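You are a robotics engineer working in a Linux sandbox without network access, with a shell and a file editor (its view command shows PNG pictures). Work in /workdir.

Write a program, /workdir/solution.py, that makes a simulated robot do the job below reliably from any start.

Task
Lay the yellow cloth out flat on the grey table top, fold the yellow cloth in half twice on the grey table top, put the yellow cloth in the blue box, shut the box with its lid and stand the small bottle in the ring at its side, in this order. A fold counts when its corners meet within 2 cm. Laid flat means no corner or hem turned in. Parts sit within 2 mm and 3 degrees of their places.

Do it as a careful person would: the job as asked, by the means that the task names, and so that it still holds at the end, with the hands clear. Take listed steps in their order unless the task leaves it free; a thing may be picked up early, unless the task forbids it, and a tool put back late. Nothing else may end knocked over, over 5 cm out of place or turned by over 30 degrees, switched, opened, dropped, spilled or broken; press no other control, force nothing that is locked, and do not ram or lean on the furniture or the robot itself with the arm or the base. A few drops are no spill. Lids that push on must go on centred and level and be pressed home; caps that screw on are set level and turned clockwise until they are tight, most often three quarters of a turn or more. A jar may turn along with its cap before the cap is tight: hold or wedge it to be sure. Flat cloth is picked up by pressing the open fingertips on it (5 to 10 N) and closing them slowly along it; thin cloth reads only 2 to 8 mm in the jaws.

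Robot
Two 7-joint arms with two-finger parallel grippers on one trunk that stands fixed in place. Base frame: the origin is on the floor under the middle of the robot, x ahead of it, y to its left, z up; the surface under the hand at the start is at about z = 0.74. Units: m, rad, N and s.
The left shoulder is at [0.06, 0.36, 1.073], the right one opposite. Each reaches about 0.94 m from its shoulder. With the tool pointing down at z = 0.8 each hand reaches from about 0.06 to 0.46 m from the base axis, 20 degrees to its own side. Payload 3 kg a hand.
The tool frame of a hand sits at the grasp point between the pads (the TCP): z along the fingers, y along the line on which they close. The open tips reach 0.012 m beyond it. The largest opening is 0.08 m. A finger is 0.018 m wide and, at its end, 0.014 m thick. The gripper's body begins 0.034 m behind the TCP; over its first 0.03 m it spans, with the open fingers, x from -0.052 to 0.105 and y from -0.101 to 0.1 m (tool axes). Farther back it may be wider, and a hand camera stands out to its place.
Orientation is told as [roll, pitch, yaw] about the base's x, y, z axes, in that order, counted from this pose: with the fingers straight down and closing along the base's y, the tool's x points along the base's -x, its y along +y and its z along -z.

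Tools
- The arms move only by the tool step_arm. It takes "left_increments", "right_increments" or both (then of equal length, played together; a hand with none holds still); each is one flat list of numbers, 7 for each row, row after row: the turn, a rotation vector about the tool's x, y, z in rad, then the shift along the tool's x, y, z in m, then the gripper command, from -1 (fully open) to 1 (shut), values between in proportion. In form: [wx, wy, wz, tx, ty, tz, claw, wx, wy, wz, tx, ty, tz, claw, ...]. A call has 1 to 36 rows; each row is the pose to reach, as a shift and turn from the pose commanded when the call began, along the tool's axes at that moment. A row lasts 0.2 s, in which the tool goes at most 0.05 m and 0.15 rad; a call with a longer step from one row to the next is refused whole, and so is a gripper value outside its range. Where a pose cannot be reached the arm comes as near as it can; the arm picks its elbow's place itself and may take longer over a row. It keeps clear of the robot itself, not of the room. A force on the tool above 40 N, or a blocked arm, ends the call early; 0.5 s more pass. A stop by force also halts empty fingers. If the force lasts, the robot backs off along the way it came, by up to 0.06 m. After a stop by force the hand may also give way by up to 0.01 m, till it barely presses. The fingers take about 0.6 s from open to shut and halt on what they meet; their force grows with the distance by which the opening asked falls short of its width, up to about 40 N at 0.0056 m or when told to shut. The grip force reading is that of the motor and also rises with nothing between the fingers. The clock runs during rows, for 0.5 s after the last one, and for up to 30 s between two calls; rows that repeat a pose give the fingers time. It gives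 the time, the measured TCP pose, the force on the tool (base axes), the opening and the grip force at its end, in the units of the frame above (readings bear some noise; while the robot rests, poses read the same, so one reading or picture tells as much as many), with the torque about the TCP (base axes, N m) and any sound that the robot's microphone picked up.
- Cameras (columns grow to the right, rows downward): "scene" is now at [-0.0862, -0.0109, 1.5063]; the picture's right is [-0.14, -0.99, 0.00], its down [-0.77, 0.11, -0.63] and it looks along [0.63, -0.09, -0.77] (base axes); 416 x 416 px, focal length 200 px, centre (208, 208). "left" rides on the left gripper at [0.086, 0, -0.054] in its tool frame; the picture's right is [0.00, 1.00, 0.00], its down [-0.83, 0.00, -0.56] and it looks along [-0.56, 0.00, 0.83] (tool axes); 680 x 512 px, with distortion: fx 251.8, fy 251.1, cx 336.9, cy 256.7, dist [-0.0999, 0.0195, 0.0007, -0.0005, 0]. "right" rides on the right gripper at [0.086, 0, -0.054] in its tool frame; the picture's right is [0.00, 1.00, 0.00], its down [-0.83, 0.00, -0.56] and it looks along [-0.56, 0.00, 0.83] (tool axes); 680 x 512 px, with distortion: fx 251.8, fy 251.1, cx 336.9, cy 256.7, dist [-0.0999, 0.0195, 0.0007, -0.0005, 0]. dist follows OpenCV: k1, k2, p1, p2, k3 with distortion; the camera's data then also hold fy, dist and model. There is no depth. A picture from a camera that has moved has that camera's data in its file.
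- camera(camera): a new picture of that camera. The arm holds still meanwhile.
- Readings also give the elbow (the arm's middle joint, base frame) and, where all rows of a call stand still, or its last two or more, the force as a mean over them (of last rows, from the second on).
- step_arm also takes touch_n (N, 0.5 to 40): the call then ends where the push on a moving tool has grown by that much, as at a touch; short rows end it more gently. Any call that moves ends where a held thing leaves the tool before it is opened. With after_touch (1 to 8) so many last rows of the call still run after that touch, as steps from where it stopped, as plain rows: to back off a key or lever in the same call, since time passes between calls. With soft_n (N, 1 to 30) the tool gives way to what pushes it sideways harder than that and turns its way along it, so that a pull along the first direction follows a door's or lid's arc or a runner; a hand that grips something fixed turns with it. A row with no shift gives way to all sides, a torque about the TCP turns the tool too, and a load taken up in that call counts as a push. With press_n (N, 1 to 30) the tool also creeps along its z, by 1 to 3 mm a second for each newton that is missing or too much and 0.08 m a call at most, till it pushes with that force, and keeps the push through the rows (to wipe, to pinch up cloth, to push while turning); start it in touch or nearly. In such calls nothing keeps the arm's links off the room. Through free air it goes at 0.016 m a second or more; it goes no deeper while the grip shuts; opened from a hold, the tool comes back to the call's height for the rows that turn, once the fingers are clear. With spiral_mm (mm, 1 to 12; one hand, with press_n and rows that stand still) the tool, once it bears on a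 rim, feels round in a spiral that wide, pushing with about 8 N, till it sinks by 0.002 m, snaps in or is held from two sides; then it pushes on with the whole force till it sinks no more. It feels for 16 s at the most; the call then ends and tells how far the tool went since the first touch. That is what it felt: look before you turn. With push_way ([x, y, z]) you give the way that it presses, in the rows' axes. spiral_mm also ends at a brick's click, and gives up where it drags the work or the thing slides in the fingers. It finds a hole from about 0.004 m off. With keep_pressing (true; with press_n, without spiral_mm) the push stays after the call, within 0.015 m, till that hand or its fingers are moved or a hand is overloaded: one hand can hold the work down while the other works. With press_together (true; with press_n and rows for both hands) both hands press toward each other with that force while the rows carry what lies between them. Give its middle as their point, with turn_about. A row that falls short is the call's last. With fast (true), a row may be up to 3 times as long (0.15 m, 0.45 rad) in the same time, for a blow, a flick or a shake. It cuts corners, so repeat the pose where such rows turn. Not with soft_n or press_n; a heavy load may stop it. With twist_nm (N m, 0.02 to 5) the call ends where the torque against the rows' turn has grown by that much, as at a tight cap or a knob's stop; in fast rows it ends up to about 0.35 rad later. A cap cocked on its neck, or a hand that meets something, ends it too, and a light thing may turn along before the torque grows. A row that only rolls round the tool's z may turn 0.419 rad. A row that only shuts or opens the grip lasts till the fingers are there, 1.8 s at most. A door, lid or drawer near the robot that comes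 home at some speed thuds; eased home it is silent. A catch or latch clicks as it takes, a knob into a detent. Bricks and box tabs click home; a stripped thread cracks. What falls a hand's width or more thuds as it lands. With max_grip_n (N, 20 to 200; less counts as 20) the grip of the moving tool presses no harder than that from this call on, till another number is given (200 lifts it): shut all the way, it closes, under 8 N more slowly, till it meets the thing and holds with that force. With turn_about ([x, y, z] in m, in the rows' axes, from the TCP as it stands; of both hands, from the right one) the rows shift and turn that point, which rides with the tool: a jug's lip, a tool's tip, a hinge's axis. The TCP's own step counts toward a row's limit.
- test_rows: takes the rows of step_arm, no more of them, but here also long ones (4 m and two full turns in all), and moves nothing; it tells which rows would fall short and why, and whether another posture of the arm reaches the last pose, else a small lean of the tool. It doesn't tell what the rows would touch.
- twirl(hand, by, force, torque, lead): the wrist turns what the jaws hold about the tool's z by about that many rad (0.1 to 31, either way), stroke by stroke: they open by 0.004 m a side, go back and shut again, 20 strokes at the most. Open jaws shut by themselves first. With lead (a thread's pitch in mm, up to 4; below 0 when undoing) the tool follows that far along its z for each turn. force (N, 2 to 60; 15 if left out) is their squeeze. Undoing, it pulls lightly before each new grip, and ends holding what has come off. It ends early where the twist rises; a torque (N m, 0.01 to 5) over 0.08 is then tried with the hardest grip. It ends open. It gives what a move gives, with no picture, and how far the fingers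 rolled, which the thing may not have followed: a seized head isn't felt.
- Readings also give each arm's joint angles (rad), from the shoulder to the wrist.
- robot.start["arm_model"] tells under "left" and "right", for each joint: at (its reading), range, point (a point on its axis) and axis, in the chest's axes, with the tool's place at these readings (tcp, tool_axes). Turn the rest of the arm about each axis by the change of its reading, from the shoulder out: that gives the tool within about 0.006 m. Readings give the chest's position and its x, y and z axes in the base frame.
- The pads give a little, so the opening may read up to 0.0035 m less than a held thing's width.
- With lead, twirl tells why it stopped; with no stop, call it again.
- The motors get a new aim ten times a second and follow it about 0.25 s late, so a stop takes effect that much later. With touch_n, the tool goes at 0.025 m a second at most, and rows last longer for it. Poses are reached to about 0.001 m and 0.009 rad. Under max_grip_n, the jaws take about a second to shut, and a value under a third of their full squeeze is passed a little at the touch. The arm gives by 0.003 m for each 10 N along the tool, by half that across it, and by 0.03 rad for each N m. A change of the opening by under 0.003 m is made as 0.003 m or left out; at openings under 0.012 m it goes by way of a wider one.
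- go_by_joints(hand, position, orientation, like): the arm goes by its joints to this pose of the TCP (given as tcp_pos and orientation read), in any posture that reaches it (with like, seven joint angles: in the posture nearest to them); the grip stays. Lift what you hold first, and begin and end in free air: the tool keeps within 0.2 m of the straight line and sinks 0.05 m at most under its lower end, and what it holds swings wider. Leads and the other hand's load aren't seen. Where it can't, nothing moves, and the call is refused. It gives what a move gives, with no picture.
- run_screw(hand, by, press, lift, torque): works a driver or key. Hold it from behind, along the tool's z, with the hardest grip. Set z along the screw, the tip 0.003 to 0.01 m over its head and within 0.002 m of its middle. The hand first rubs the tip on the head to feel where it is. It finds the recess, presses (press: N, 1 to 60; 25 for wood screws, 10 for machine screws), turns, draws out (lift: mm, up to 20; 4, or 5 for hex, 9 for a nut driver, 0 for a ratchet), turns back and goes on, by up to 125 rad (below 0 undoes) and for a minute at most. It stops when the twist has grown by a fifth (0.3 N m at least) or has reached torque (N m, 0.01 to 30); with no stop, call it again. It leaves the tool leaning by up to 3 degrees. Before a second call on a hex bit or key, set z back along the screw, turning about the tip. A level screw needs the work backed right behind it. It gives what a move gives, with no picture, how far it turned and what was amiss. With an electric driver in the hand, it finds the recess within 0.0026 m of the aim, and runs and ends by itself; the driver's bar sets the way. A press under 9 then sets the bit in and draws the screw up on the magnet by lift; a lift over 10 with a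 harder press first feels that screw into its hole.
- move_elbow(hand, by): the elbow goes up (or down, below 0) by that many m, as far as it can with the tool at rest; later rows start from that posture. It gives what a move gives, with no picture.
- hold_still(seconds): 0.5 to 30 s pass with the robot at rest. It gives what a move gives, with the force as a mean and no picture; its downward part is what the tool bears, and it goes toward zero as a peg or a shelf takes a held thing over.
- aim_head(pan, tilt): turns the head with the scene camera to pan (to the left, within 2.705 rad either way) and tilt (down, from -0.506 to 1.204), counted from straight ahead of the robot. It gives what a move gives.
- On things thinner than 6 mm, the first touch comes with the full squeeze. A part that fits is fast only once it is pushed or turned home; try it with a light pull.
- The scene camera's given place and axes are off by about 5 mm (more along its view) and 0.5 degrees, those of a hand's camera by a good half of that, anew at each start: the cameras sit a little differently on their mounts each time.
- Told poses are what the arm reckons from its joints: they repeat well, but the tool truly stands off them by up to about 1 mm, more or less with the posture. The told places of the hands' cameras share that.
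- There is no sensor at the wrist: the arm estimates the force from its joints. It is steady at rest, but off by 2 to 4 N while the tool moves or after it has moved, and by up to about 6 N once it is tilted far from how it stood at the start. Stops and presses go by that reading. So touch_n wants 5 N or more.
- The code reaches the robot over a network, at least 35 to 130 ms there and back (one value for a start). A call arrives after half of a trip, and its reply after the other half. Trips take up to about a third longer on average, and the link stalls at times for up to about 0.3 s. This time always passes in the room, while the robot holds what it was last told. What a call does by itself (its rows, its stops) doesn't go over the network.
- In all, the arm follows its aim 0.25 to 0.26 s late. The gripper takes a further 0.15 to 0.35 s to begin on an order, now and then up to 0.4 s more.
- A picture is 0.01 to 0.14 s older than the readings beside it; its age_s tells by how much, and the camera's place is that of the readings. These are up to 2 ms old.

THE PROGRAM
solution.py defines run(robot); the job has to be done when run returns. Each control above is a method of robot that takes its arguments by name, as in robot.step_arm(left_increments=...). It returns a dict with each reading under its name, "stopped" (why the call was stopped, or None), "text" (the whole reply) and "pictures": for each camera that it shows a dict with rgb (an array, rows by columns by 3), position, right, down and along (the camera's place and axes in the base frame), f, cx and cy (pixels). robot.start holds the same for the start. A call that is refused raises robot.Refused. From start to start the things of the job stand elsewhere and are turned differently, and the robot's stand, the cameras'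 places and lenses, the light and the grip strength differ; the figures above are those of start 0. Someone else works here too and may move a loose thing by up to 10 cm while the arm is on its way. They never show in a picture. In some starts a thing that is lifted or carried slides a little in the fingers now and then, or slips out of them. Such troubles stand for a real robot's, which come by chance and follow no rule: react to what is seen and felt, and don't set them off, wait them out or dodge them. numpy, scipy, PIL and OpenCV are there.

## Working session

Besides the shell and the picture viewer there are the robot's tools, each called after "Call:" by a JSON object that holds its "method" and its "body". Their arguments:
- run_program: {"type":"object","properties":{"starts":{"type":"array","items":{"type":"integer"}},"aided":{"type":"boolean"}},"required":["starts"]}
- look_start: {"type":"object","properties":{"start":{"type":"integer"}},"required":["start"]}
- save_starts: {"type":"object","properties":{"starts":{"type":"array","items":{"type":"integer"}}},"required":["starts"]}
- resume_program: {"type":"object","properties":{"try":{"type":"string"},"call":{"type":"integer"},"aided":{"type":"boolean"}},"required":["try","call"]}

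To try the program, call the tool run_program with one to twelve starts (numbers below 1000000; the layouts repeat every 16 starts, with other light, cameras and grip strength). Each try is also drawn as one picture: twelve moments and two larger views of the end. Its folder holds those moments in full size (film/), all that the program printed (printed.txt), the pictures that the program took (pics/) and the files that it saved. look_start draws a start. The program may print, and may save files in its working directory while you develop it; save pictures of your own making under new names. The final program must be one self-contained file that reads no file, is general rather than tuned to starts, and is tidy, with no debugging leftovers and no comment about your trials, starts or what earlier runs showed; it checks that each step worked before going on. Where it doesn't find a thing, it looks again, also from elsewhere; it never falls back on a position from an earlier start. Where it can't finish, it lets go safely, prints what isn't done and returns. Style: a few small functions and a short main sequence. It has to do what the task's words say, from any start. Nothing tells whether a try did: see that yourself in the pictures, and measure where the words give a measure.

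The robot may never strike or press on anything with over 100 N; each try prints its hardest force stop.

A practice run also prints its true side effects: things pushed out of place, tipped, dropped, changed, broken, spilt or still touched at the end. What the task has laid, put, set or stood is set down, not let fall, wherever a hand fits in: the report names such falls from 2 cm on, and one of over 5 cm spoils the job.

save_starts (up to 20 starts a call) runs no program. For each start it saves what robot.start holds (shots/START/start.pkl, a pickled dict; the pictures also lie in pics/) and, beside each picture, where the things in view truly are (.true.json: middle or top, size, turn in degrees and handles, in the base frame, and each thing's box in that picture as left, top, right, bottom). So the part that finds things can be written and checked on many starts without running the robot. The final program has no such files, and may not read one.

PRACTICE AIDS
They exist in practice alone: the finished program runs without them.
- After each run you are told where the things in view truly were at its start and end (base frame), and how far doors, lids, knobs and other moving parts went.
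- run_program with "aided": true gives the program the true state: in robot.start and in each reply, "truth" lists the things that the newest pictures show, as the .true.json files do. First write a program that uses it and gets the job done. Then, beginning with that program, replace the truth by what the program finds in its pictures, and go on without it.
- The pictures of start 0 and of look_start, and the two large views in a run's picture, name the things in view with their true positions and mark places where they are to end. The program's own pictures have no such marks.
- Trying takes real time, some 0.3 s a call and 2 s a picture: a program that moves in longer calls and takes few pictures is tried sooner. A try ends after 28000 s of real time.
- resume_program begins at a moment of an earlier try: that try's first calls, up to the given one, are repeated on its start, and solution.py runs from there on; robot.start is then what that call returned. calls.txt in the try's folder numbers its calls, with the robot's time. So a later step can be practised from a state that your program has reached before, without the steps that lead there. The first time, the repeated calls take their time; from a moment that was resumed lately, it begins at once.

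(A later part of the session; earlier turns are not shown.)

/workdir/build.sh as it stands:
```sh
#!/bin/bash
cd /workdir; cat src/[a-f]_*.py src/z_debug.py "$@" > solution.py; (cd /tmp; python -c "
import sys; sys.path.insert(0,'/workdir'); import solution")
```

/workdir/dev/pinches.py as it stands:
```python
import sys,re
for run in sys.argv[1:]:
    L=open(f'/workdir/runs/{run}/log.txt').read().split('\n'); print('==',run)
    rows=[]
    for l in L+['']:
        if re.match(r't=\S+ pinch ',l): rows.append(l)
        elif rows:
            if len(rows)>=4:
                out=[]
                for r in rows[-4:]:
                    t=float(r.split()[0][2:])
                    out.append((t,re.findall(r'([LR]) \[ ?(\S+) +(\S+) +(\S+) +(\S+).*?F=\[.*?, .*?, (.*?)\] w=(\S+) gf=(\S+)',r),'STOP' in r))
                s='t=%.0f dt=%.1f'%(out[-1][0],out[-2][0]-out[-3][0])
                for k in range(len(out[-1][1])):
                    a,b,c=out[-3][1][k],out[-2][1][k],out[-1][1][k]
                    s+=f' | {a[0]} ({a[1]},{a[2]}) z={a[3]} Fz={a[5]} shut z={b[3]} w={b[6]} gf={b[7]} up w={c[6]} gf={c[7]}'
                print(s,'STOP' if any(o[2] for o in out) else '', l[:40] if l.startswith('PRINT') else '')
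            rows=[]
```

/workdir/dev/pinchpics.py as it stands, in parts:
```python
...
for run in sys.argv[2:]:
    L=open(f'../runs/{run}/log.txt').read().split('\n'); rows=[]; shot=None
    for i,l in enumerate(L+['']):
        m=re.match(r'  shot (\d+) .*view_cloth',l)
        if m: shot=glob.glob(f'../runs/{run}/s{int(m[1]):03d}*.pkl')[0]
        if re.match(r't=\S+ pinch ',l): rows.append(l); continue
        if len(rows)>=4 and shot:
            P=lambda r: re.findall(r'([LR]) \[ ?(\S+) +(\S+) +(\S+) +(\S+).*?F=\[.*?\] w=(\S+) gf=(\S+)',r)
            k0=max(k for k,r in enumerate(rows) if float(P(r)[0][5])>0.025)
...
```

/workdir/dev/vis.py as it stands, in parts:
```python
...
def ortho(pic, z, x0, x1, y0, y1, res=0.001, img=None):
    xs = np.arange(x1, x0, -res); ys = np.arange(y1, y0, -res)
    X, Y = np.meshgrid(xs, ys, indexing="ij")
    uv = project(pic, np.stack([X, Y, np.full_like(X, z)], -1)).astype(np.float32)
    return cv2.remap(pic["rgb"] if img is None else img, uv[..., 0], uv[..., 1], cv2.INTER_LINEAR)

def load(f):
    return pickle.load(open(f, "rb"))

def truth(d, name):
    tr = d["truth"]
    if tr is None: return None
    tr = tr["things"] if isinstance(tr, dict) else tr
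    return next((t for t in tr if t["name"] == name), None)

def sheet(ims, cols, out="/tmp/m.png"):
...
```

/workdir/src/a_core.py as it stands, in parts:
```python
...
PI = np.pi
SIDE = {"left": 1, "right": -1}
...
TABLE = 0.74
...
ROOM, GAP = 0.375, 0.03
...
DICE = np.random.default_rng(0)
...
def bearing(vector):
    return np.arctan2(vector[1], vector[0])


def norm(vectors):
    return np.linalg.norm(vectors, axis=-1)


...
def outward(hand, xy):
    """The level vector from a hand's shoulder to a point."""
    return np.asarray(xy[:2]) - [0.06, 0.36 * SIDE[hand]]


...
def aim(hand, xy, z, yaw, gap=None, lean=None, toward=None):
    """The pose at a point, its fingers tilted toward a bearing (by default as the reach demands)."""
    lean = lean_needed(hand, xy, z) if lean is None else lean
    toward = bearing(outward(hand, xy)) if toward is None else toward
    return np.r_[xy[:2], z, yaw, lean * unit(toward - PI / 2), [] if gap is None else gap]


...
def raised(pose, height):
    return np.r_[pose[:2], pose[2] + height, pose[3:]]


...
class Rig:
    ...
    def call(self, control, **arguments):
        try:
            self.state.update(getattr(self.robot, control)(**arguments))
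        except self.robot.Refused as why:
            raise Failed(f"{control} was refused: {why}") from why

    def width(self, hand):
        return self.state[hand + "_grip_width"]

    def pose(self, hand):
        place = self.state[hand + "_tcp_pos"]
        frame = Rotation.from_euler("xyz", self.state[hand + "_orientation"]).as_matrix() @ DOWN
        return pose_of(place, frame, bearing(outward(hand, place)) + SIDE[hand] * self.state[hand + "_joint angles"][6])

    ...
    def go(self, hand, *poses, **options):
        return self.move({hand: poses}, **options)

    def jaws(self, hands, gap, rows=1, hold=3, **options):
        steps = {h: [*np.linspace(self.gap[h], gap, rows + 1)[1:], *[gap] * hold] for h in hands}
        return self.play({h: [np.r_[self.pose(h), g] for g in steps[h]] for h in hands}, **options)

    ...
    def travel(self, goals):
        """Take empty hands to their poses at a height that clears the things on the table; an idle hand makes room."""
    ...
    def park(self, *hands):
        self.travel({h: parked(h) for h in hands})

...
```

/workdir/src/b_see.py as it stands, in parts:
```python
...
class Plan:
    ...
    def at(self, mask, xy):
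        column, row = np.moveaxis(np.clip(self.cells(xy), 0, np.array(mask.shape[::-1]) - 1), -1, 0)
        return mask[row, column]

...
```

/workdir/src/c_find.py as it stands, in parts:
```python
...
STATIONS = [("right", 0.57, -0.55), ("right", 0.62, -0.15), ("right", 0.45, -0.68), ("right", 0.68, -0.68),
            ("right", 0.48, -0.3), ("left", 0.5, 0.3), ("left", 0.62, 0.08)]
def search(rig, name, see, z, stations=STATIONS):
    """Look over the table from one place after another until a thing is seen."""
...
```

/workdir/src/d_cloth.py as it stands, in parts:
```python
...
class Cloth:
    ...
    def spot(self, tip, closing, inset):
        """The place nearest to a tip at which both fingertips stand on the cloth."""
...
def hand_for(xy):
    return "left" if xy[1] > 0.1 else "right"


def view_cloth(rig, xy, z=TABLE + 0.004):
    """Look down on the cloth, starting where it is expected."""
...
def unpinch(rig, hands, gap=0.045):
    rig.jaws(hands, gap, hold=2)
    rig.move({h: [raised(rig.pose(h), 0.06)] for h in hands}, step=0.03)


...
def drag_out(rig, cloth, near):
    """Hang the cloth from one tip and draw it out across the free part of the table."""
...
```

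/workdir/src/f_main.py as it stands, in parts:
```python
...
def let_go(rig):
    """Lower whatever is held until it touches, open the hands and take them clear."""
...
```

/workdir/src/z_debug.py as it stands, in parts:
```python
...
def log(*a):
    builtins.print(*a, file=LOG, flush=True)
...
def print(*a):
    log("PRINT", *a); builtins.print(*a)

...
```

View /tmp/m2.png

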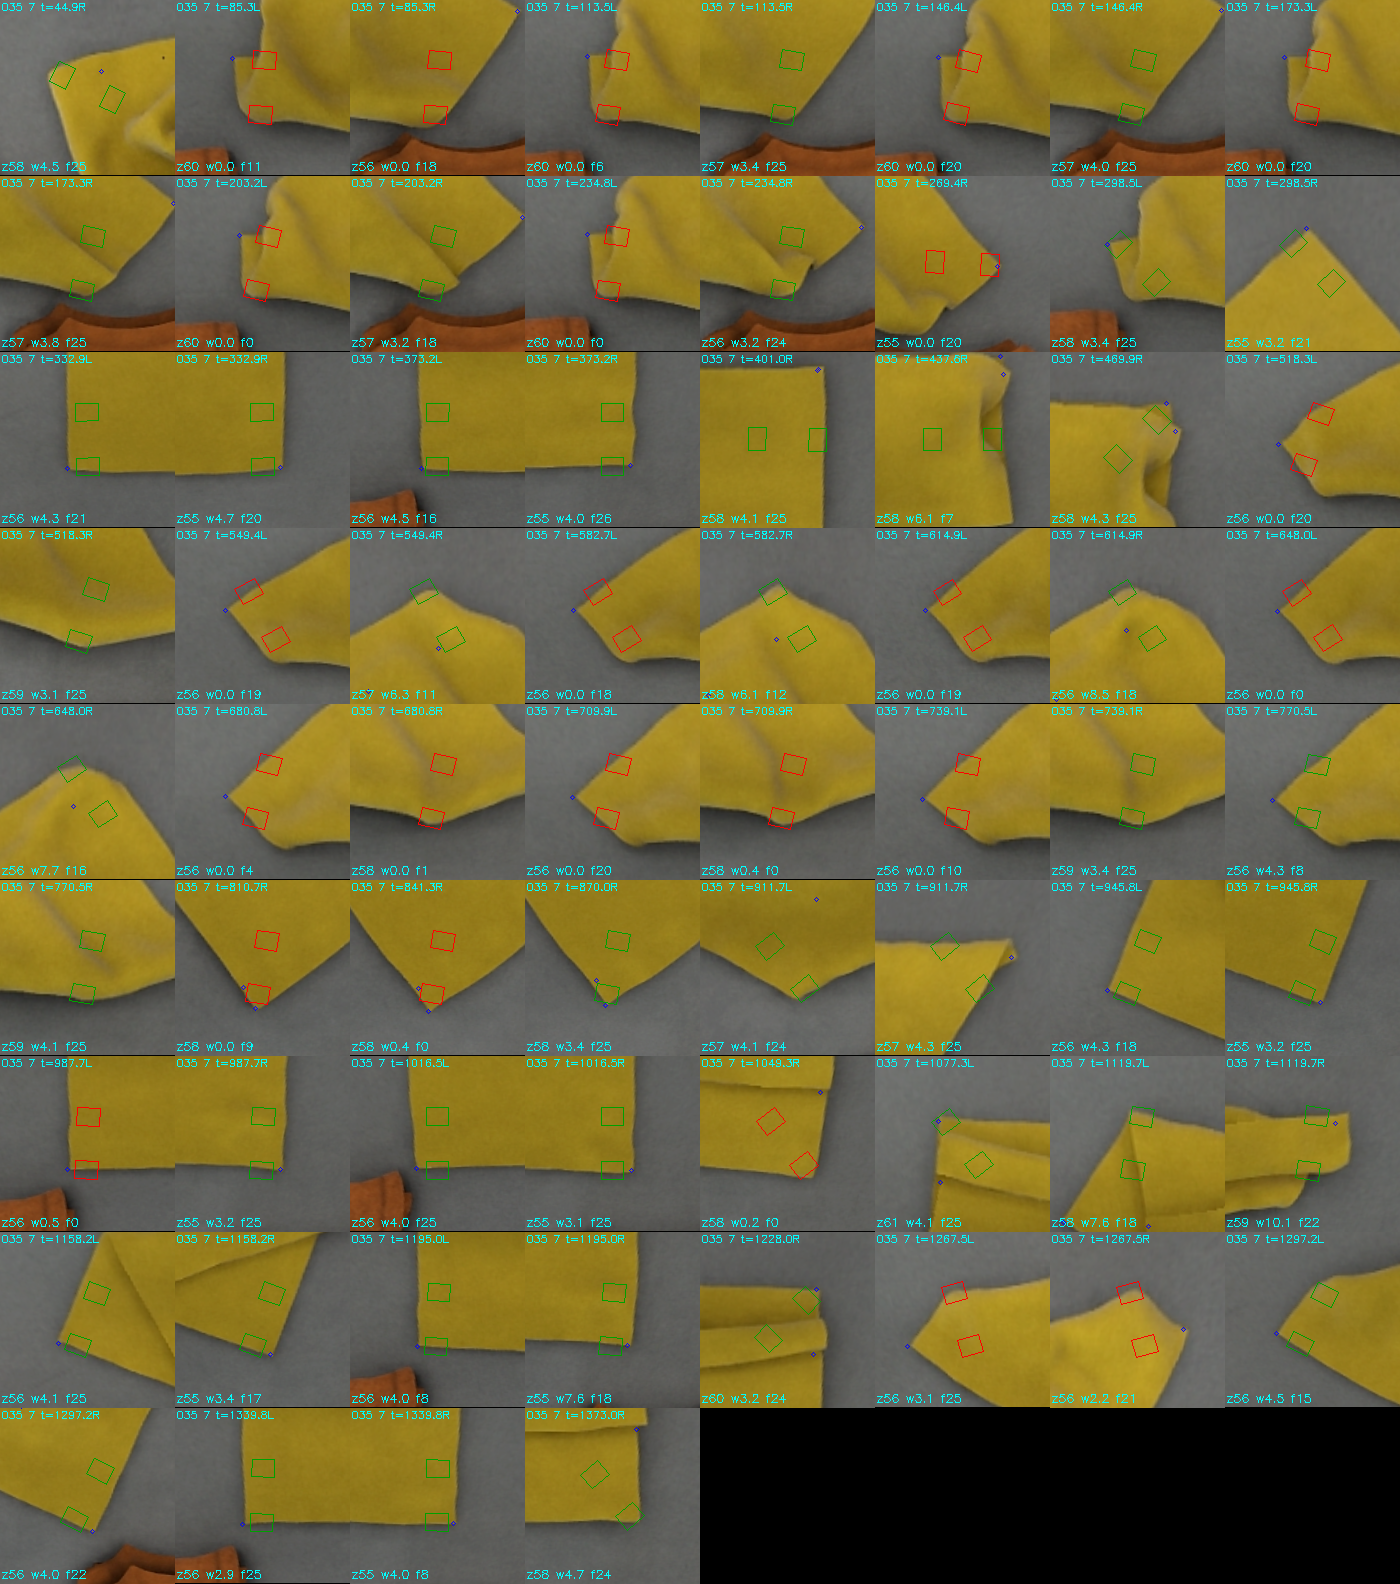

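```bash
cd /workdir/dev && for s in 0 1 2 7; do stat -c '%y' ../runs/035_start$s/s001* ../runs/035_start$s/film.png | cut -c12-19 | tr '\n' ' '; echo; done; python pinches.py 015_start7 | cut -c1-200; python pinches.py 035_start7 | sed -E 's/\([^)]*\) //g; s/Fz=\S+ //g' | cut -c1-170 | head -30; sed -n 20,32p ../runs/035_start7/calls.txt | cut -c1-200
```

```text
22:32:26 00:00:00 
22:32:23 00:00:00 
22:32:21 00:00:00 
22:32:27 00:00:00 
== 015_start7
t=53 dt=7.2 | R (0.598,-0.331) z=0.758 Fz=9.0 shut z=0.758 w=0.0065 gf=12 up w=0.0049 gf=26  
t=93 dt=7.7 | L (0.625,0.133) z=0.758 Fz=2.2 shut z=0.756 w=0.0041 gf=25 up w=0.0041 gf=25 | R (0.588,-0.134) z=0.772 Fz=8.0 shut z=0.756 w=0.0005 gf=0 up w=0.0005 gf=0 STOP PRINT Cloth: the pinch cau
t=118 dt=3.0 | L (0.62,0.139) z=0.756 Fz=8.9 shut z=0.755 w=0.0043 gf=25 up w=0.0043 gf=25 | R (0.59,-0.129) z=0.756 Fz=8.6 shut z=0.756 w=0.0083 gf=14 up w=0.0058 gf=7  
t=155 dt=2.6 | L (0.641,0.018) z=0.756 Fz=8.9 shut z=0.755 w=0.0045 gf=26 up w=0.0043 gf=25 | R (0.751,-0.199) z=0.755 Fz=9.4 shut z=0.756 w=0.0041 gf=25 up w=0.0041 gf=25  
t=197 dt=3.4 | L (0.615,0.122) z=0.756 Fz=7.7 shut z=0.756 w=0.0041 gf=25 up w=0.0041 gf=25 | R (0.613,-0.117) z=0.756 Fz=8.6 shut z=0.755 w=0.0043 gf=25 up w=0.0043 gf=25  
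t=234 dt=7.2 | R (0.644,0.11) z=0.758 Fz=9.4 shut z=0.759 w=0.0061 gf=11 up w=0.0047 gf=25  
t=275 dt=7.6 | L (0.74,0.065) z=0.756 Fz=8.9 shut z=0.756 w=0.0 gf=20 up w=0.0 gf=19 | R (0.638,-0.128) z=0.763 Fz=9.0 shut z=0.763 w=0.0068 gf=10 up w=0.0061 gf=9 STOP PRINT Cloth: stopped in row 1 (
t=305 dt=7.2 | L (0.746,0.061) z=0.756 Fz=8.2 shut z=0.756 w=0.004 gf=25 up w=0.004 gf=25 | R (0.642,-0.134) z=0.763 Fz=9.4 shut z=0.763 w=0.0063 gf=10 up w=0.0047 gf=25  
== 035_start7
t=45 dt=4.0 | R z=0.758 shut z=0.757 w=0.0049 gf=26 up w=0.0045 gf=25  
t=85 dt=6.8 | L z=0.76 shut z=0.759 w=0.0074 gf=4 up w=0.0 gf=11 | R z=0.756 shut z=0.756 w=0.0076 gf=3 up w=0.0 gf=18 STOP PRINT box_cloth: what was held left the 
t=114 dt=6.9 | L z=0.76 shut z=0.759 w=0.0085 gf=3 up w=0.0 gf=6 | R z=0.757 shut z=0.756 w=0.0034 gf=25 up w=0.0034 gf=25  PRINT box_cloth: the pinch caught no clo
t=146 dt=7.9 | L z=0.76 shut z=0.76 w=0.0025 gf=3 up w=0.0 gf=20 | R z=0.757 shut z=0.757 w=0.0076 gf=3 up w=0.004 gf=25  PRINT box_cloth: the pinch caught no clo
t=173 dt=1.8 | L z=0.761 shut z=0.76 w=0.0 gf=20 up w=0.0 gf=20 | R z=0.757 shut z=0.757 w=0.0043 gf=25 up w=0.0038 gf=25 STOP PRINT box_cloth: the pinch caught no clo
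t=203 dt=6.8 | L z=0.76 shut z=0.76 w=0.0 gf=1 up w=0.0 gf=0 | R z=0.757 shut z=0.757 w=0.0088 gf=4 up w=0.0032 gf=18 STOP PRINT box_cloth: the pinch caught no clo
t=235 dt=7.6 | L z=0.76 shut z=0.759 w=0.0002 gf=2 up w=0.0 gf=0 | R z=0.756 shut z=0.756 w=0.007 gf=2 up w=0.0032 gf=24  PRINT box_cloth: the pinch caught no clo
t=269 dt=6.8 | R z=0.755 shut z=0.755 w=0.0077 gf=3 up w=0.0 gf=20 STOP PRINT box_cloth: what was held left the 
t=298 dt=6.6 | L z=0.758 shut z=0.758 w=0.0034 gf=25 up w=0.0034 gf=25 | R z=0.755 shut z=0.756 w=0.0086 gf=4 up w=0.0032 gf=21  
t=333 dt=4.4 | L z=0.756 shut z=0.756 w=0.0043 gf=21 up w=0.0043 gf=21 | R z=0.755 shut z=0.756 w=0.0047 gf=20 up w=0.0047 gf=20  
t=373 dt=2.6 | L z=0.756 shut z=0.756 w=0.0045 gf=16 up w=0.0045 gf=16 | R z=0.755 shut z=0.756 w=0.004 gf=25 up w=0.004 gf=26  
t=401 dt=2.8 | R z=0.758 shut z=0.758 w=0.0043 gf=25 up w=0.0041 gf=25  PRINT box_cloth: the pinch did not take 
t=438 dt=6.8 | R z=0.758 shut z=0.758 w=0.0067 gf=9 up w=0.0061 gf=7  PRINT box_cloth: the pinch did not take 
t=470 dt=2.4 | R z=0.758 shut z=0.758 w=0.0047 gf=25 up w=0.0043 gf=25  
t=518 dt=6.8 | L z=0.756 shut z=0.756 w=0.0023 gf=3 up w=0.0 gf=20 | R z=0.759 shut z=0.758 w=0.0034 gf=25 up w=0.0031 gf=25 STOP PRINT box_cloth: what was held left the 
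t=549 dt=6.8 | L z=0.756 shut z=0.756 w=0.0083 gf=3 up w=0.0 gf=19 | R z=0.757 shut z=0.757 w=0.007 gf=14 up w=0.0063 gf=11 STOP PRINT box_cloth: what was held left the 
t=583 dt=7.4 | L z=0.756 shut z=0.756 w=0.0086 gf=3 up w=0.0 gf=18 | R z=0.758 shut z=0.758 w=0.0068 gf=14 up w=0.0061 gf=12 STOP PRINT box_cloth: what was held left the 
t=615 dt=6.8 | L z=0.756 shut z=0.756 w=0.0083 gf=3 up w=0.0 gf=19 | R z=0.756 shut z=0.756 w=0.0086 gf=20 up w=0.0085 gf=18 STOP PRINT box_cloth: what was held left the 
t=648 dt=6.8 | L z=0.756 shut z=0.756 w=0.0007 gf=3 up w=0.0 gf=0 | R z=0.756 shut z=0.756 w=0.0079 gf=17 up w=0.0077 gf=16 STOP PRINT box_cloth: what was held left the 
t=681 dt=6.1 | L z=0.756 shut z=0.756 w=0.0 gf=3 up w=0.0 gf=4 | R z=0.76 shut z=0.759 w=0.0 gf=4 up w=0.0 gf=1 STOP PRINT box_cloth: the pinch caught no clo
t=710 dt=6.8 | L z=0.756 shut z=0.756 w=0.0 gf=19 up w=0.0 gf=20 | R z=0.758 shut z=0.759 w=0.0032 gf=6 up w=0.0004 gf=0  PRINT box_cloth: the pinch caught no clo
t=739 dt=7.2 | L z=0.756 shut z=0.756 w=0.0 gf=9 up w=0.0 gf=10 | R z=0.759 shut z=0.759 w=0.004 gf=25 up w=0.0034 gf=25  PRINT box_cloth: the pinch caught no clo
t=770 dt=6.7 | L z=0.756 shut z=0.756 w=0.0047 gf=8 up w=0.0043 gf=8 | R z=0.759 shut z=0.759 w=0.0045 gf=25 up w=0.0041 gf=25  
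t=811 dt=6.8 | R z=0.758 shut z=0.758 w=0.0 gf=9 up w=0.0 gf=9 STOP PRINT box_cloth: what was held left the 
t=841 dt=6.6 | R z=0.758 shut z=0.758 w=0.002 gf=4 up w=0.0004 gf=0 STOP PRINT box_cloth: what was held left the 
t=870 dt=2.4 | R z=0.758 shut z=0.758 w=0.0036 gf=25 up w=0.0034 gf=25  
t=912 dt=6.8 | L z=0.757 shut z=0.757 w=0.0086 gf=5 up w=0.0041 gf=24 | R z=0.757 shut z=0.758 w=0.0047 gf=25 up w=0.0043 gf=25  
t=946 dt=3.0 | L z=0.756 shut z=0.756 w=0.0043 gf=18 up w=0.0043 gf=18 | R z=0.755 shut z=0.755 w=0.0032 gf=25 up w=0.0032 gf=25  
t=988 dt=6.8 | L z=0.756 shut z=0.756 w=0.0014 gf=2 up w=0.0005 gf=0 | R z=0.755 shut z=0.755 w=0.007 gf=4 up w=0.0032 gf=25 STOP PRINT box_cloth: what was held left the 
20 34.1 s step_arm
21 37.9 s step_arm
22 39.9 s step_arm
23 43.9 s step_arm
24 44.9 s step_arm
25 49.1 s step_arm
26 49.2 s camera
27 55.8 s step_arm
28 57.6 s step_arm
29 58.6 s step_arm
30 59.6 s step_arm
31 63.2 s step_arm
32 63.3 s camera
```

```bash
cd /workdir; for s in 0 1 2 7; do ls -t runs/035_start$s/s*.pkl | head -1 | xargs stat -c '%y' | cut -c12-19; done; nproc; cat dev/e17.py | head -40; grep -n "def pinch" -A14 dev/old/* | head -60
```

```text
23:32:57
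23:27:31
23:24:54
23:30:05
2
OFFSET = []; ROUNDS = 3
def run(robot):
    global MODE
    g = Rig(robot); MODE = variant(); g.gap = {h: 0 for h in SIDE}
    lay_flat(g, g.pose("left")[0] - 0.08)
    g.picture("right", "side"); g.picture("left", "side")
    view_cloth(g, np.array([0.73, 0])).measures(CLOTH, CLOTH, 0, 0, 0)
dev/old/e2.py:5:def pinch(g, h, xy, yaw, w=0.04, force=7, n=8):
dev/old/e2.py-6-    R = ori(0, 0, yaw)
dev/old/e2.py-7-    g.move({h: [([*xy, 0.85], R, claw_for(w)), ([*xy, 0.765], R)]}); g.say("above")
dev/old/e2.py-8-    g.go(h, [*xy, 0.745], R, step=0.005, touch_n=5); g.say("touch")
dev/old/e2.py-9-    p, R = g.pose(h)
dev/old/e2.py-10-    g.play({h: [(p, R, c) for c in list(np.linspace(claw_for(w), 1, n)) + [1, 1, 1]]}, press_n=force); g.say("pinched")
dev/old/e2.py-11-
dev/old/e2.py-12-def run(robot):
dev/old/e2.py-13-    t = time.time()
dev/old/e2.py-14-    g = Rig(robot)
dev/old/e2.py-15-    g.truth = robot.start["truth"]
dev/old/e2.py-16-    g.go("right", [0.55, -0.41, 1.0], ori(0, .594, 0))
dev/old/e2.py-17-    g.shot("right", "cloth")
dev/old/e2.py-18-    cl = g.thing("yellow cloth")
dev/old/e2.py-19-    c = np.array(cl["own_corners"][2]); m = np.array(cl["centre"])
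--
dev/old/e5.py:9:def pinch(g, at, gap=0.035, force=8, rows=3):
dev/old/e5.py-10-    g.move({h: [np.r_[p[:2], 0.82, p[3:6], gap], np.r_[p[:2], 0.764, p[3:6]]] for h, p in at.items()}); g.say("above")
dev/old/e5.py-11-    g.play({h: [np.r_[g.pose(h), gap]] * 5 for h in at}, press_n=force); g.say("press")
dev/old/e5.py-12-    g.jaws({h: 0 for h in at}, rows=rows, hold=1, press_n=force); g.say("pinched")
dev/old/e5.py-13-
dev/old/e5.py-14-def top(g, tag, h="right", x=0.76, y=0.0):
dev/old/e5.py-15-    o = OTHER[h]
dev/old/e5.py-16-    g.move({h: [np.r_[g.pose(h)[:2], 0.85, g.pose(h)[3:]], np.r_[x + 0.05, y + SIDE[h] * 0.06, 0.96, 0, 0.1, -SIDE[h] * 0.7, 0.08]],
dev/old/e5.py-17-            o: [np.r_[g.pose(o)[:2], 0.85, g.pose(o)[3:]], np.r_[own(o, 0.62, -0.33, 1.0, 0, 0.2, 0.7), 0.08]]}); g.say("look")
dev/old/e5.py-18-    g.shot(h, tag)
dev/old/e5.py-19-
dev/old/e5.py-20-def drape(L, s, k):
dev/old/e5.py-21-    a = k * s
dev/old/e5.py-22-    h = np.sqrt(a * a + (L - s) ** 2) - a
dev/old/e5.py-23-    return s + a * np.arccosh(1 + h / a), h
--
dev/old/tbl.py:9:def pinch(g, at, gap=0.035, force=8, rows=3, z=0.764):
dev/old/tbl.py-10-    g.move({h: [np.r_[p[:2], 0.82, p[3:6], gap], np.r_[p[:2], z, p[3:6]]] for h, p in at.items()}); g.say("above")
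dev/old/tbl.py-11-    g.play({h: [np.r_[g.pose(h), gap]] * 5 for h in at}, press_n=force); g.say("press")
dev/old/tbl.py-12-    g.jaws({h: 0 for h in at}, rows=rows, hold=1, press_n=force); g.say("pinched")
dev/old/tbl.py-13-
dev/old/tbl.py-14-def top(g, tag, h="right", x=0.66, y=0.0):
dev/old/tbl.py-15-    g.go(h, np.r_[g.pose(h)[:2], 0.85, g.pose(h)[3:]], np.r_[x, y + SIDE[h] * 0.02, 0.95, 0, 0, 0, 0.08]); g.say("look")
dev/old/tbl.py-16-    g.shot(h, tag)
dev/old/tbl.py-17-
dev/old/tbl.py-18-def drape(L, s, k):
dev/old/tbl.py-19-    a = k * s
dev/old/tbl.py-20-    h = np.sqrt(a * a + (L - s) ** 2) - a
dev/old/tbl.py-21-    return s + a * np.arccosh(1 + h / a), h
dev/old/tbl.py-22-
```

```bash
cd /workdir; cat > dev/e18.py <<'E'
def run(robot):
    g = Rig(robot); h = "right"
    g.park("left")
    p = aim(h, [0.7, -0.1], 0.82, 0, 0.03, lean=0)
    def watch(tag, n=3):
        s = g.state; out = [tag, round(s["clock"] - t0, 2), s["stopped"], (s["right_grip_width"], s["right_grip_force"])]
        for _ in range(n):
            g.call("hold_still", seconds=0.5); out.append((g.state["right_grip_width"], g.state["right_grip_force"]))
        log("W", *out)
    g.travel({h: p})
    for press in (0, 9, -9):
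        for rows, hold in ((3, 1), (1, 0), (1, 3), (8, 0)):
            g.go(h, np.r_[p[:2], 0.765, p[3:]], hold=2)
            if press:
                g.go(h, np.r_[p[:2], 0.757, p[3:]]); g.jaws([h], 0.03, hold=6, press_n=9)
            t0 = g.state["clock"]
            try: g.jaws([h], 0, rows=rows, hold=hold, **({"press_n": press} if press > 0 else {}))
            except Failed as e: log("W fail", e)
            watch(f"press {press} rows {rows} hold {hold}")
    log(g.state["text"])
E
./build.sh dev/e18.py
```

```text
(no output)
```

Call:
{"method": "run_program", "body": {"starts": [7]}}

```text
start 7: the program crashed; ended at 46 s after 32 calls; force stops 2, the hardest at 40 N; side effects: none; picture: runs/036_start7/film.png
truly, at the start (base frame, m): yellow cloth middle [0.542, -0.427, 0.755], its own corners [[0.513, -0.442, 0.743], [0.546, -0.55, 0.745], [0.654, -0.518, 0.743], [0.613, -0.342, 0.743]], 46% lying open; grey table top top [0.597, -0.203, 0.74], turned 90.0 degrees; cloth box top [0.365, -0.699, 0.744], turned -85.0 degrees; blue box middle [0.367, -0.717, 0.762], turned -85.0 degrees; blue lid middle [0.641, -0.644, 0.757], turned -12.0 degrees; small bottle middle [0.575, -0.817, 0.787], turned 84.0 degrees; folded orange t-shirt middle [0.449, -0.165, 0.771], turned -89.0 degrees; folded orange t-shirt middle [0.452, -0.16, 0.75], turned -91.0 degrees; orange t-shirt middle [0.474, 0.234, 0.766], its own corners (two of the hem, then the upper outer ends) [[0.492, 0.227, 0.741], [0.458, 0.285, 0.741], [0.436, 0.321, 0.745], [0.54, 0.161, 0.741]], the middle of its top edge [0.474, 0.349, 0.741], 24% lying open
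truly, at the end (base frame, m): yellow cloth middle [0.542, -0.427, 0.755], its own corners [[0.513, -0.442, 0.743], [0.546, -0.55, 0.745], [0.654, -0.518, 0.743], [0.613, -0.342, 0.743]], 46% lying open; grey table top top [0.597, -0.203, 0.74], turned 90.0 degrees; blue box middle [0.367, -0.717, 0.762], turned -85.0 degrees; blue lid middle [0.641, -0.644, 0.757], turned -12.0 degrees; folded orange t-shirt middle [0.452, -0.16, 0.75], turned -91.0 degrees; folded orange t-shirt middle [0.449, -0.165, 0.771], turned -89.0 degrees; orange t-shirt middle [0.474, 0.234, 0.766], its own corners (two of the hem, then the upper outer ends) [[0.492, 0.227, 0.741], [0.458, 0.285, 0.741], [0.436, 0.321, 0.745], [0.54, 0.161, 0.741]], the middle of its top edge [0.474, 0.349, 0.741], 24% lying open
Traceback (most recent call last):
  File "solution.py", line 1021, in run
    g.go(h, np.r_[p[:2], 0.757, p[3:]]); g.jaws([h], 0.03, hold=6, press_n=9)
                                         ~~~~~~^^^^^^^^^^^^^^^^^^^^^^^^^^^^^^
  File "solution.py", line 171, in jaws
    return self.play({h: [np.r_[self.pose(h), g] for g in steps[h]] for h in hands}, **options)
           ~~~~~~~~~^^^^^^^^^^^^^^^^^^^^^^^^^^^^^^^^^^^^^^^^^^^^^^^^^^^^^^^^^^^^^^^^^^^^^^^^^^^
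  File "solution.py", line 977, in _play
    return _play0(self, paths, **kw)
  File "solution.py", line 149, in play
    raise Failed(stopped.split(";")[0])
<run_path>.Failed: stopped in row 3 (right hand): the force on the tool passed its limit at 40 N (the readings are from after the stop)
```

```bash
cd /workdir; grep "^W" runs/036_start7/log.txt
```

```text
W press 0 rows 3 hold 1 1.8 None (0.0, 17.1) (0.0, 17.3) (0.0, 18.0) (0.0, 17.5)
W press 0 rows 1 hold 0 1.2 None (0.0, 19.8) (0.0, 19.5) (0.0, 19.2) (0.0, 19.0)
W press 0 rows 1 hold 3 1.8 None (0.0, 19.4) (0.0, 19.7) (0.0, 19.8) (0.0, 18.9)
W press 0 rows 8 hold 0 2.6 None (0.0, 19.3) (0.0, 19.5) (0.0, 19.5) (0.0, 19.3)
W fail stopped in row 3 (right hand): the force on the tool passed its limit at 40 N (the readings are from after the stop)
W press 9 rows 3 hold 1 1.5 stopped in row 3 (right hand): the force on the tool passed its limit at 40 N (the readings are from after the stop); the commanded pose is now the measured one (0.0103, 0.2) (0.0104, 0.1) (0.0104, 0.0) (0.0104, 0.1)
```

```bash
cd /workdir; tail -8 runs/036_start7/log.txt | sed -E 's/ E=\[[^]]*\] q=\[[^]]*\]//g; s/ +/ /g' | cut -c1-200; python - <<'E'
import pickle,glob
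f=sorted(glob.glob('/workdir/shots/*/start.pkl'))[0]; d=pickle.load(open(f,'rb')); print(d.keys()); print(d.get('text','')[:1500])
E
```

```text
t=36.4 run R [ 0.699 -0.099 0.757 0.004 0.002 0.002] F=[-1.0, -0.4, 0.9] w=0.0301 gf=0 
t=38.4 run R [ 0.7 -0.1 0.752 0.002 -0. 0. ] F=[-4.6, -2.4, 8.3] w=0.0302 gf=1 
t=39.9 run R [ 0.701 -0.1 0.752 0.002 -0. 0. ] F=[-1.3, -0.9, 1.7] w=0.0103 gf=0 STOP stopped in row 3 (right hand): the force on the tool passed its limit at 40 N (the reading
W fail stopped in row 3 (right hand): the force on the tool passed its limit at 40 N (the readings are from after the stop)
W press 9 rows 3 hold 1 1.5 stopped in row 3 (right hand): the force on the tool passed its limit at 40 N (the readings are from after the stop); the commanded pose is now the measured one (0.0103, 0.
t=44.4 run R [ 0.699 -0.1 0.765 0.002 -0. 0. ] F=[-2.2, -0.1, -1.0] w=0.0304 gf=0 
t=45.2 run R [ 0.7 -0.1 0.757 0.002 -0. 0. ] F=[-0.9, 1.3, 0.0] w=0.0304 gf=0 
t=46.3 run R [ 0.7 -0.1 0.752 0.004 -0. 0. ] F=[0.0, 0.6, 0.5] w=0.0304 gf=0 STOP stopped in row 3 (right hand): the force on the tool passed its limit at 40 N (the reading
dict_keys(['stopped', 'text', 'clock', 'left_tcp_pos', 'left_orientation', 'left_contact_force', 'left_ft_torque', 'left_grip_width', 'left_grip_force', 'left_joint angles', 'left_elbow', 'right_tcp_pos', 'right_orientation', 'right_contact_force', 'right_ft_torque', 'right_grip_width', 'right_grip_force', 'right_joint angles', 'right_elbow', 'chest position', 'chest axes', 'head pan, tilt', 'pictures', 'arm_model'])
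clock: 0.0
left_tcp_pos: [0.4815, -0.0533, 1.0326]
left_orientation: [0.0, 0.0, 0.0]
left_contact_force: [0.0, 0.0, 0.0]
left_ft_torque: [0.0, 0.0, 0.0]
left_grip_width: 0.08
left_grip_force: 0.1
left_joint angles: [0.777, 0.162, 0.0, 1.962, 0.0, 1.018, 0.775]
left_elbow: [0.155, 0.267, 1.371]
right_tcp_pos: [0.386, -0.5241, 1.0693]
right_orientation: [0.0, 0.0, -0.002]
right_contact_force: [0.0, 0.0, 0.0]
right_ft_torque: [0.0, 0.0, 0.0]
right_grip_width: 0.08
right_grip_force: 0.1
right_joint angles: [-0.463, -0.571, -0.005, 2.628, -0.003, 1.084, -0.463]
right_elbow: [-0.0309, -0.315, 1.3832]
chest position: [0.0001, -0.0001, 1.073]
chest axes: [[1.0, 0.0004, 0.0], [-0.0004, 1.0, 0.0], [0.0, 0.0, 1.0]]
head pan, tilt: [-0.14, 0.887]
```

```bash
cd /workdir; cat > dev/e18.py <<'E'
def run(robot):
    global GAP
    g = Rig(robot); h = "right"
    g.park(*SIDE)
    near = search(g, "laundry", see_laundry, 0.775, STATIONS[::-1])[0]
    xy = search(g, "cloth", see_cloth, TABLE)
    cloth = view_cloth(g, xy); drag_out(g, cloth, near); xy = np.array([near + 0.1, 0])
    V = [(3, 1, 9), (1, 0, 9), (8, 0, 9), (1, 1, -9)]
    for k in range(24):
        try:
            rows, hold, press = V[k % 4]; GAP = (0.03, 0.045)[k // 4 % 2]
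            cloth = view_cloth(g, xy); xy = cloth.centre
            tips = [t for t in cloth.tips if cloth.plan.at(cloth.room, t) > 0.03 and norm(outward(hand_for(t), t)) < 0.785]
            tip = tips[DICE.integers(len(tips))]; h = hand_for(tip)
            yaw = bearing(outward(h, tip)) + DICE.uniform(-1.5, 1.5)
            p = aim(h, cloth.spot(tip, yaw + PI / 2, 0.009), 0.82, yaw, GAP, lean=0)
            g.travel({h: p}); g.go(h, np.r_[p[:2], 0.775, p[3:]], np.r_[p[:2], 0.765, p[3:]], step=0.02)
            g.jaws([h], GAP, hold=7, press_n=abs(press))
            t0 = g.state["clock"]; z0 = g.pose(h)[2]
            try: g.jaws([h], 0, rows=rows, hold=hold, **({"press_n": press} if press > 0 else {}))
            except Failed as e: pass
            rd = lambda: (round(g.width(h) * 1000, 1), round(g.state[h + "_grip_force"]), round(g.state[h + "_contact_force"][2]))
            out = [V[k % 4], GAP, "z%.0f" % (z0 * 1000 - 700), "dt%.1f" % (g.state["clock"] - t0), (g.state["stopped"] or "")[15:50], rd()]
            for _ in range(2):
                g.call("hold_still", seconds=0.5); out.append(rd())
            try: g.go(h, raised(g.pose(h), 0.04), step=0.015)
            except Failed as e: out.append("LEFT")
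            log("W", g.n, *out, "up", rd())
            g.go(h, raised(g.pose(h), 0.775 - g.pose(h)[2])); unpinch(g, [h])
        except Failed as e:
            log("W fail", e); let_go(g)
E
./build.sh dev/e18.py
```

```text
(no output)
```

Call:
{"method": "run_program", "body": {"starts": [7,2], "aided": true}}

```text
start 7: the program ran to its end; ended at 586 s after 336 calls; force stops 0; side effects: none; picture: runs/037_start7/film.png
truly, at the start (base frame, m): yellow cloth middle [0.542, -0.427, 0.755], its own corners [[0.513, -0.442, 0.743], [0.546, -0.55, 0.745], [0.654, -0.518, 0.743], [0.613, -0.342, 0.743]], 46% lying open; grey table top top [0.597, -0.203, 0.74], turned 90.0 degrees; cloth box top [0.365, -0.699, 0.744], turned -85.0 degrees; blue box middle [0.367, -0.717, 0.762], turned -85.0 degrees; blue lid middle [0.641, -0.644, 0.757], turned -12.0 degrees; small bottle middle [0.575, -0.817, 0.787], turned 84.0 degrees; folded orange t-shirt middle [0.449, -0.165, 0.771], turned -89.0 degrees; folded orange t-shirt middle [0.452, -0.16, 0.75], turned -91.0 degrees; orange t-shirt middle [0.474, 0.234, 0.766], its own corners (two of the hem, then the upper outer ends) [[0.492, 0.227, 0.741], [0.458, 0.285, 0.741], [0.436, 0.321, 0.745], [0.54, 0.161, 0.741]], the middle of its top edge [0.474, 0.349, 0.741], 24% lying open
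truly, at the end (base frame, m): yellow cloth middle [0.683, 0.002, 0.748], its own corners [[0.67, -0.054, 0.743], [0.707, -0.18, 0.745], [0.793, 0.064, 0.743], [0.643, 0.189, 0.745]], 71% lying open; grey table top top [0.597, -0.203, 0.74], turned 90.0 degrees; blue box middle [0.367, -0.717, 0.762], turned -85.0 degrees; blue lid middle [0.641, -0.644, 0.757], turned -12.0 degrees; small bottle middle [0.575, -0.817, 0.787], turned 84.0 degrees; folded orange t-shirt middle [0.452, -0.16, 0.75], turned -91.0 degrees; folded orange t-shirt middle [0.449, -0.165, 0.771], turned -89.0 degrees; orange t-shirt middle [0.474, 0.234, 0.766], its own corners (two of the hem, then the upper outer ends) [[0.492, 0.227, 0.741], [0.458, 0.285, 0.741], [0.436, 0.321, 0.745], [0.54, 0.161, 0.741]], the middle of its top edge [0.474, 0.349, 0.741], 24% lying open

start 2: the program ran to its end; ended at 551 s after 335 calls; force stops 0; side effects: none; picture: runs/037_start2/film.png
truly, at the start (base frame, m): yellow cloth middle [0.575, -0.395, 0.758], its own corners [[0.554, -0.398, 0.743], [0.521, -0.511, 0.746], [0.656, -0.467, 0.744], [0.679, -0.354, 0.743]], 37% lying open; grey table top top [0.647, -0.153, 0.74], turned 90.0 degrees; cloth box top [0.423, -0.613, 0.744], turned -88.0 degrees; blue box middle [0.423, -0.631, 0.762], turned -88.0 degrees; blue lid middle [0.817, -0.675, 0.757], turned 21.0 degrees; small bottle middle [0.567, -0.757, 0.787], turned 131.0 degrees; folded orange t-shirt middle [0.499, -0.115, 0.771], turned -89.0 degrees; folded orange t-shirt middle [0.502, -0.11, 0.75], turned -91.0 degrees; orange t-shirt middle [0.524, 0.284, 0.766], its own corners (two of the hem, then the upper outer ends) [[0.542, 0.277, 0.741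], [0.508, 0.335, 0.741], [0.486, 0.371, 0.745], [0.59, 0.211, 0.741]], the middle of its top edge [0.524, 0.399, 0.741], 24% lying open
truly, at the end (base frame, m): yellow cloth middle [0.68, -0.089, 0.75], its own corners [[0.656, -0.276, 0.753], [0.741, -0.031, 0.743], [0.584, 0.059, 0.747], [0.623, -0.075, 0.743]], 46% lying open; grey table top top [0.647, -0.153, 0.74], turned 90.0 degrees; blue box middle [0.423, -0.631, 0.762], turned -88.0 degrees; blue lid middle [0.817, -0.675, 0.757], turned 21.0 degrees; small bottle middle [0.567, -0.757, 0.787], turned 131.0 degrees; folded orange t-shirt middle [0.499, -0.115, 0.771], turned -89.0 degrees; folded orange t-shirt middle [0.502, -0.11, 0.75], turned -91.0 degrees; orange t-shirt middle [0.524, 0.284, 0.766], its own corners (two of the hem, then the upper outer ends) [[0.542, 0.277, 0.741], [0.508, 0.335, 0.741], [0.486, 0.371, 0.745], [0.59, 0.211, 0.741]], the middle of its top edge [0.524, 0.399, 0.741], 24% lying open
```

```bash
cd /workdir; grep -h "^W" runs/037_start*/log.txt | sed 's/, /,/g' | sort -k3,4
```

```text
W 14 (1,0,9) 0.03 z57 dt2.3  (4.3,25,9) (4.3,25,9) (4.3,26,9) up (4.3,25,0)
W 14 (1,0,9) 0.03 z58 dt1.4  (7.7,25,10) (7.7,25,9) (7.7,25,9) up (7.3,24,-1)
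W 22 (1,0,9) 0.03 z56 dt2.2  (3.8,25,11) (3.8,25,10) (3.8,25,10) up (3.6,25,0)
W 22 (1,0,9) 0.03 z58 dt5.5  (1.9,4,9) (1.9,5,10) (1.9,4,10) LEFT up (1.0,0,-2)
W 6 (1,0,9) 0.03 z56 dt2.6  (4.3,41,10) (4.3,41,10) (4.3,41,10) up (4.1,41,-1)
W 6 (1,0,9) 0.03 z57 dt2.1  (4.9,25,8) (4.9,25,8) (4.9,25,8) up (4.7,25,0)
W 10 (1,0,9) 0.045 z56 dt5.6  (6.8,6,8) (6.8,6,8) (6.8,6,8) up (6.5,4,0)
W 10 (1,0,9) 0.045 z58 dt2.8  (8.0,31,7) (8.0,31,7) (8.0,31,7) up (7.8,30,0)
W 18 (1,0,9) 0.045 z56 dt5.5  (6.8,5,9) (6.8,4,9) (6.8,4,9) up (6.7,4,0)
W 18 (1,0,9) 0.045 z58 dt5.5  (8.3,10,9) (8.3,10,9) (8.3,10,9) up (7.2,6,0)
W 26 (1,0,9) 0.045 z56 dt5.6  (6.8,4,9) (6.8,5,9) (6.8,5,9) up (6.5,4,0)
W 26 (1,0,9) 0.045 z59 dt2.0  (5.2,28,9) (5.2,29,9) (5.2,28,9) up (4.6,26,0)
W 16 (1,1,-9) 0.03 z56 dt5.8  (4.7,8,8) (4.7,8,8) (4.7,8,8) up (4.3,7,0)
W 16 (1,1,-9) 0.03 z58 dt2.0  (7.0,24,7) (7.0,24,7) (7.0,24,7) up (6.9,24,0)
W 24 (1,1,-9) 0.03 z57 dt2.3  (3.8,25,9) (3.8,25,9) (3.8,25,9) up (3.4,26,-1)
W 24 (1,1,-9) 0.03 z58 dt3.0  (4.1,42,8) (4.1,41,8) (4.1,41,8) up (4.1,41,-1)
W 8 (1,1,-9) 0.03 z56 dt2.4  (4.5,41,10) (4.5,41,10) (4.5,41,10) up (4.4,41,0)
W 8 (1,1,-9) 0.03 z56 dt5.8  (1.8,3,7) (1.8,3,7) (1.8,3,7) LEFT up (0.5,0,-2)
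W 12 (1,1,-9) 0.045 z59 dt2.5  (7.8,34,9) (7.8,34,9) (7.8,34,9) up (7.5,33,-2)
W 12 (1,1,-9) 0.045 z60 dt2.9  (8.6,24,8) (8.6,25,8) (8.6,25,8) up (7.7,22,-1)
W 20 (1,1,-9) 0.045 z55 dt2.2  (6.8,16,7) (6.8,16,8) (6.8,16,7) up (4.9,25,-1)
W 20 (1,1,-9) 0.045 z58 dt2.6  (6.7,31,10) (6.7,32,10) (6.7,32,10) up (6.4,31,-2)
W 28 (1,1,-9) 0.045 z55 dt2.4  (4.9,17,8) (4.9,17,9) (4.9,17,8) up (4.7,16,-2)
W 28 (1,1,-9) 0.045 z58 dt5.8  (8.1,8,7) (8.1,8,7) (8.1,8,7) up (4.1,40,-1)
W 13 (3,1,9) 0.03 z56 dt4.6  (4.3,24,10) (4.3,24,10) (4.3,24,10) up (4.3,24,-1)
W 13 (3,1,9) 0.03 z58 dt2.3  (3.9,41,9) (3.9,41,9) (3.9,41,9) up (3.3,41,1)
W 21 (3,1,9) 0.03 z58 dt6.9  (7.9,5,9) (7.9,5,9) (7.9,5,9) up (4.3,24,-2)
W 21 (3,1,9) 0.03 z59 dt2.0  (3.9,41,8) (3.9,41,8) (3.9,41,8) up (3.9,41,-2)
W 5 (3,1,9) 0.03 z56 dt6.6  (2.2,3,9) (2.2,3,9) (2.2,2,9) LEFT up (0.0,20,-2)
W 5 (3,1,9) 0.03 z57 dt6.7  (3.3,12,9) (3.3,11,9) (3.3,11,9) up (3.0,10,0)
W 17 (3,1,9) 0.045 z56 dt8.0  (7.0,8,9) (7.0,7,9) (7.0,8,9) up (6.5,6,-1)
W 17 (3,1,9) 0.045 z58 dt2.8  (7.6,37,9) (7.6,38,9) (7.6,38,9) up (7.5,37,-2)
W 25 (3,1,9) 0.045 z56 dt7.4  (7.6,8,9) (7.6,7,9) (7.6,8,9) up (7.2,7,-3)
W 25 (3,1,9) 0.045 z58 dt7.2  (8.5,16,10) (8.5,16,10) (8.5,16,10) up (8.3,15,-1)
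W 9 (3,1,9) 0.045 z55 dt7.8  (6.8,8,10) (6.8,7,10) (6.8,8,10) up (6.1,6,-1)
W 9 (3,1,9) 0.045 z59 dt2.7  (8.6,41,10) (8.6,41,10) (8.6,41,10) up (7.9,41,0)
W 15 (8,0,9) 0.03 z56 dt2.8  (4.3,26,9) (4.3,25,9) (4.3,25,10) up (4.1,25,0)
W 15 (8,0,9) 0.03 z60 dt8.3  (0.0,5,10) (0.0,5,10) (0.0,5,10) LEFT up (0.0,5,-1)
W 23 (8,0,9) 0.03 z56 dt4.2  (4.3,25,9) (4.3,25,9) (4.3,25,9) up (4.3,25,-1)
W 23 (8,0,9) 0.03 z58 dt3.2  (3.7,41,9) (3.6,41,9) (3.6,41,9) up (3.5,41,-1)
W 7 (8,0,9) 0.03 z58 dt3.0  (3.2,24,8) (3.2,25,8) (3.2,25,8) up (3.1,25,0)
W 7 (8,0,9) 0.03 z58 dt3.2  (4.0,42,10) (4.0,41,10) (4.0,41,10) up (4.0,41,0)
W 11 (8,0,9) 0.045 z56 dt4.0  (4.9,25,9) (4.9,25,9) (4.9,25,9) up (4.7,25,0)
W 11 (8,0,9) 0.045 z59 dt13.3  (6.5,8,9) (6.5,7,9) (6.5,8,9) up (5.9,6,-1)
W 19 (8,0,9) 0.045 z56 dt9.2  (5.0,4,9) (5.0,4,9) (5.0,4,9) up (4.5,2,-1)
W 19 (8,0,9) 0.045 z59 dt8.7  (8.3,10,10) (8.3,9,10) (8.3,9,10) up (8.1,9,-1)
W 27 (8,0,9) 0.045 z56 dt5.0  (6.5,16,9) (6.5,15,9) (6.5,16,9) up (4.7,25,0)
W 27 (8,0,9) 0.045 z60 dt2.4  (6.9,35,10) (6.9,35,10) (6.9,35,10) up (6.7,34,-1)
```

```bash
cd /workdir; cat > dev/folds.py <<'E'
from vis import *
import sys,re
# folds.py run_start... : the view before and after each fold
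ims=[]
def tile(f,txt):
    d=load(f); t=truth(d,'yellow cloth'); res=0.002; c=t['centre']; box=(c[0]-.16,c[0]+.16,c[1]-.18,c[1]+.18)
    im=ortho(d['pic'],0.748,*box,res).copy(); im=cv2.convertScaleAbs(im,alpha=min(2.0,110/np.median(d['pic']['rgb'])))
    for k,q in enumerate(t['own_corners']):
        p=(int((box[3]-q[1])/res),int((box[1]-q[0])/res)); cv2.circle(im,p,2,(255,0,0),1)
    for k,s in enumerate(txt): cv2.putText(im,s,(2,10+146*k),0,.38,(0,255,255))
    return im,np.array(t['own_corners'])
for run in sys.argv[1:]:
    L=open(f'../runs/{run}/log.txt').read().split('\n'); shot=None; pend=None
    for i,l in enumerate(L):
        m=re.match(r'  shot (\d+) .*view_cloth',l)
        if m: shot=glob.glob(f'../runs/{run}/s{int(m[1]):03d}*.pkl')[0]
        if re.match(r't=\S+ pinch ',l): last=l
        if l.startswith('FOLD'): pend=(shot,re.findall(r'w=(\S+) gf=(\S+)',last),last.split()[0])
        if l.startswith('ROUND') and pend:
            a,_=tile(pend[0],[run+' '+pend[2],' '.join('%.1f/%s'%(float(w)*1000,f) for w,f in pend[1])])
            c=np.array(truth(load(shot),'yellow cloth')['own_corners']); D=np.linalg.norm(c[:,None]-c,axis=2)
            err=np.sort(D,1)[:,1].max() if len(pend[1])==2 else D.max()
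            b,_=tile(shot,['err %.1f'%(err*1000),re.sub(r'0\.|measures| +(?= )','',L[i+1])[:34]]); ims+=[a,b]; pend=None
sheet(ims,8)
E
cd dev; python folds.py 035_start{0,1,2,7}
```

```text
(no output)
```

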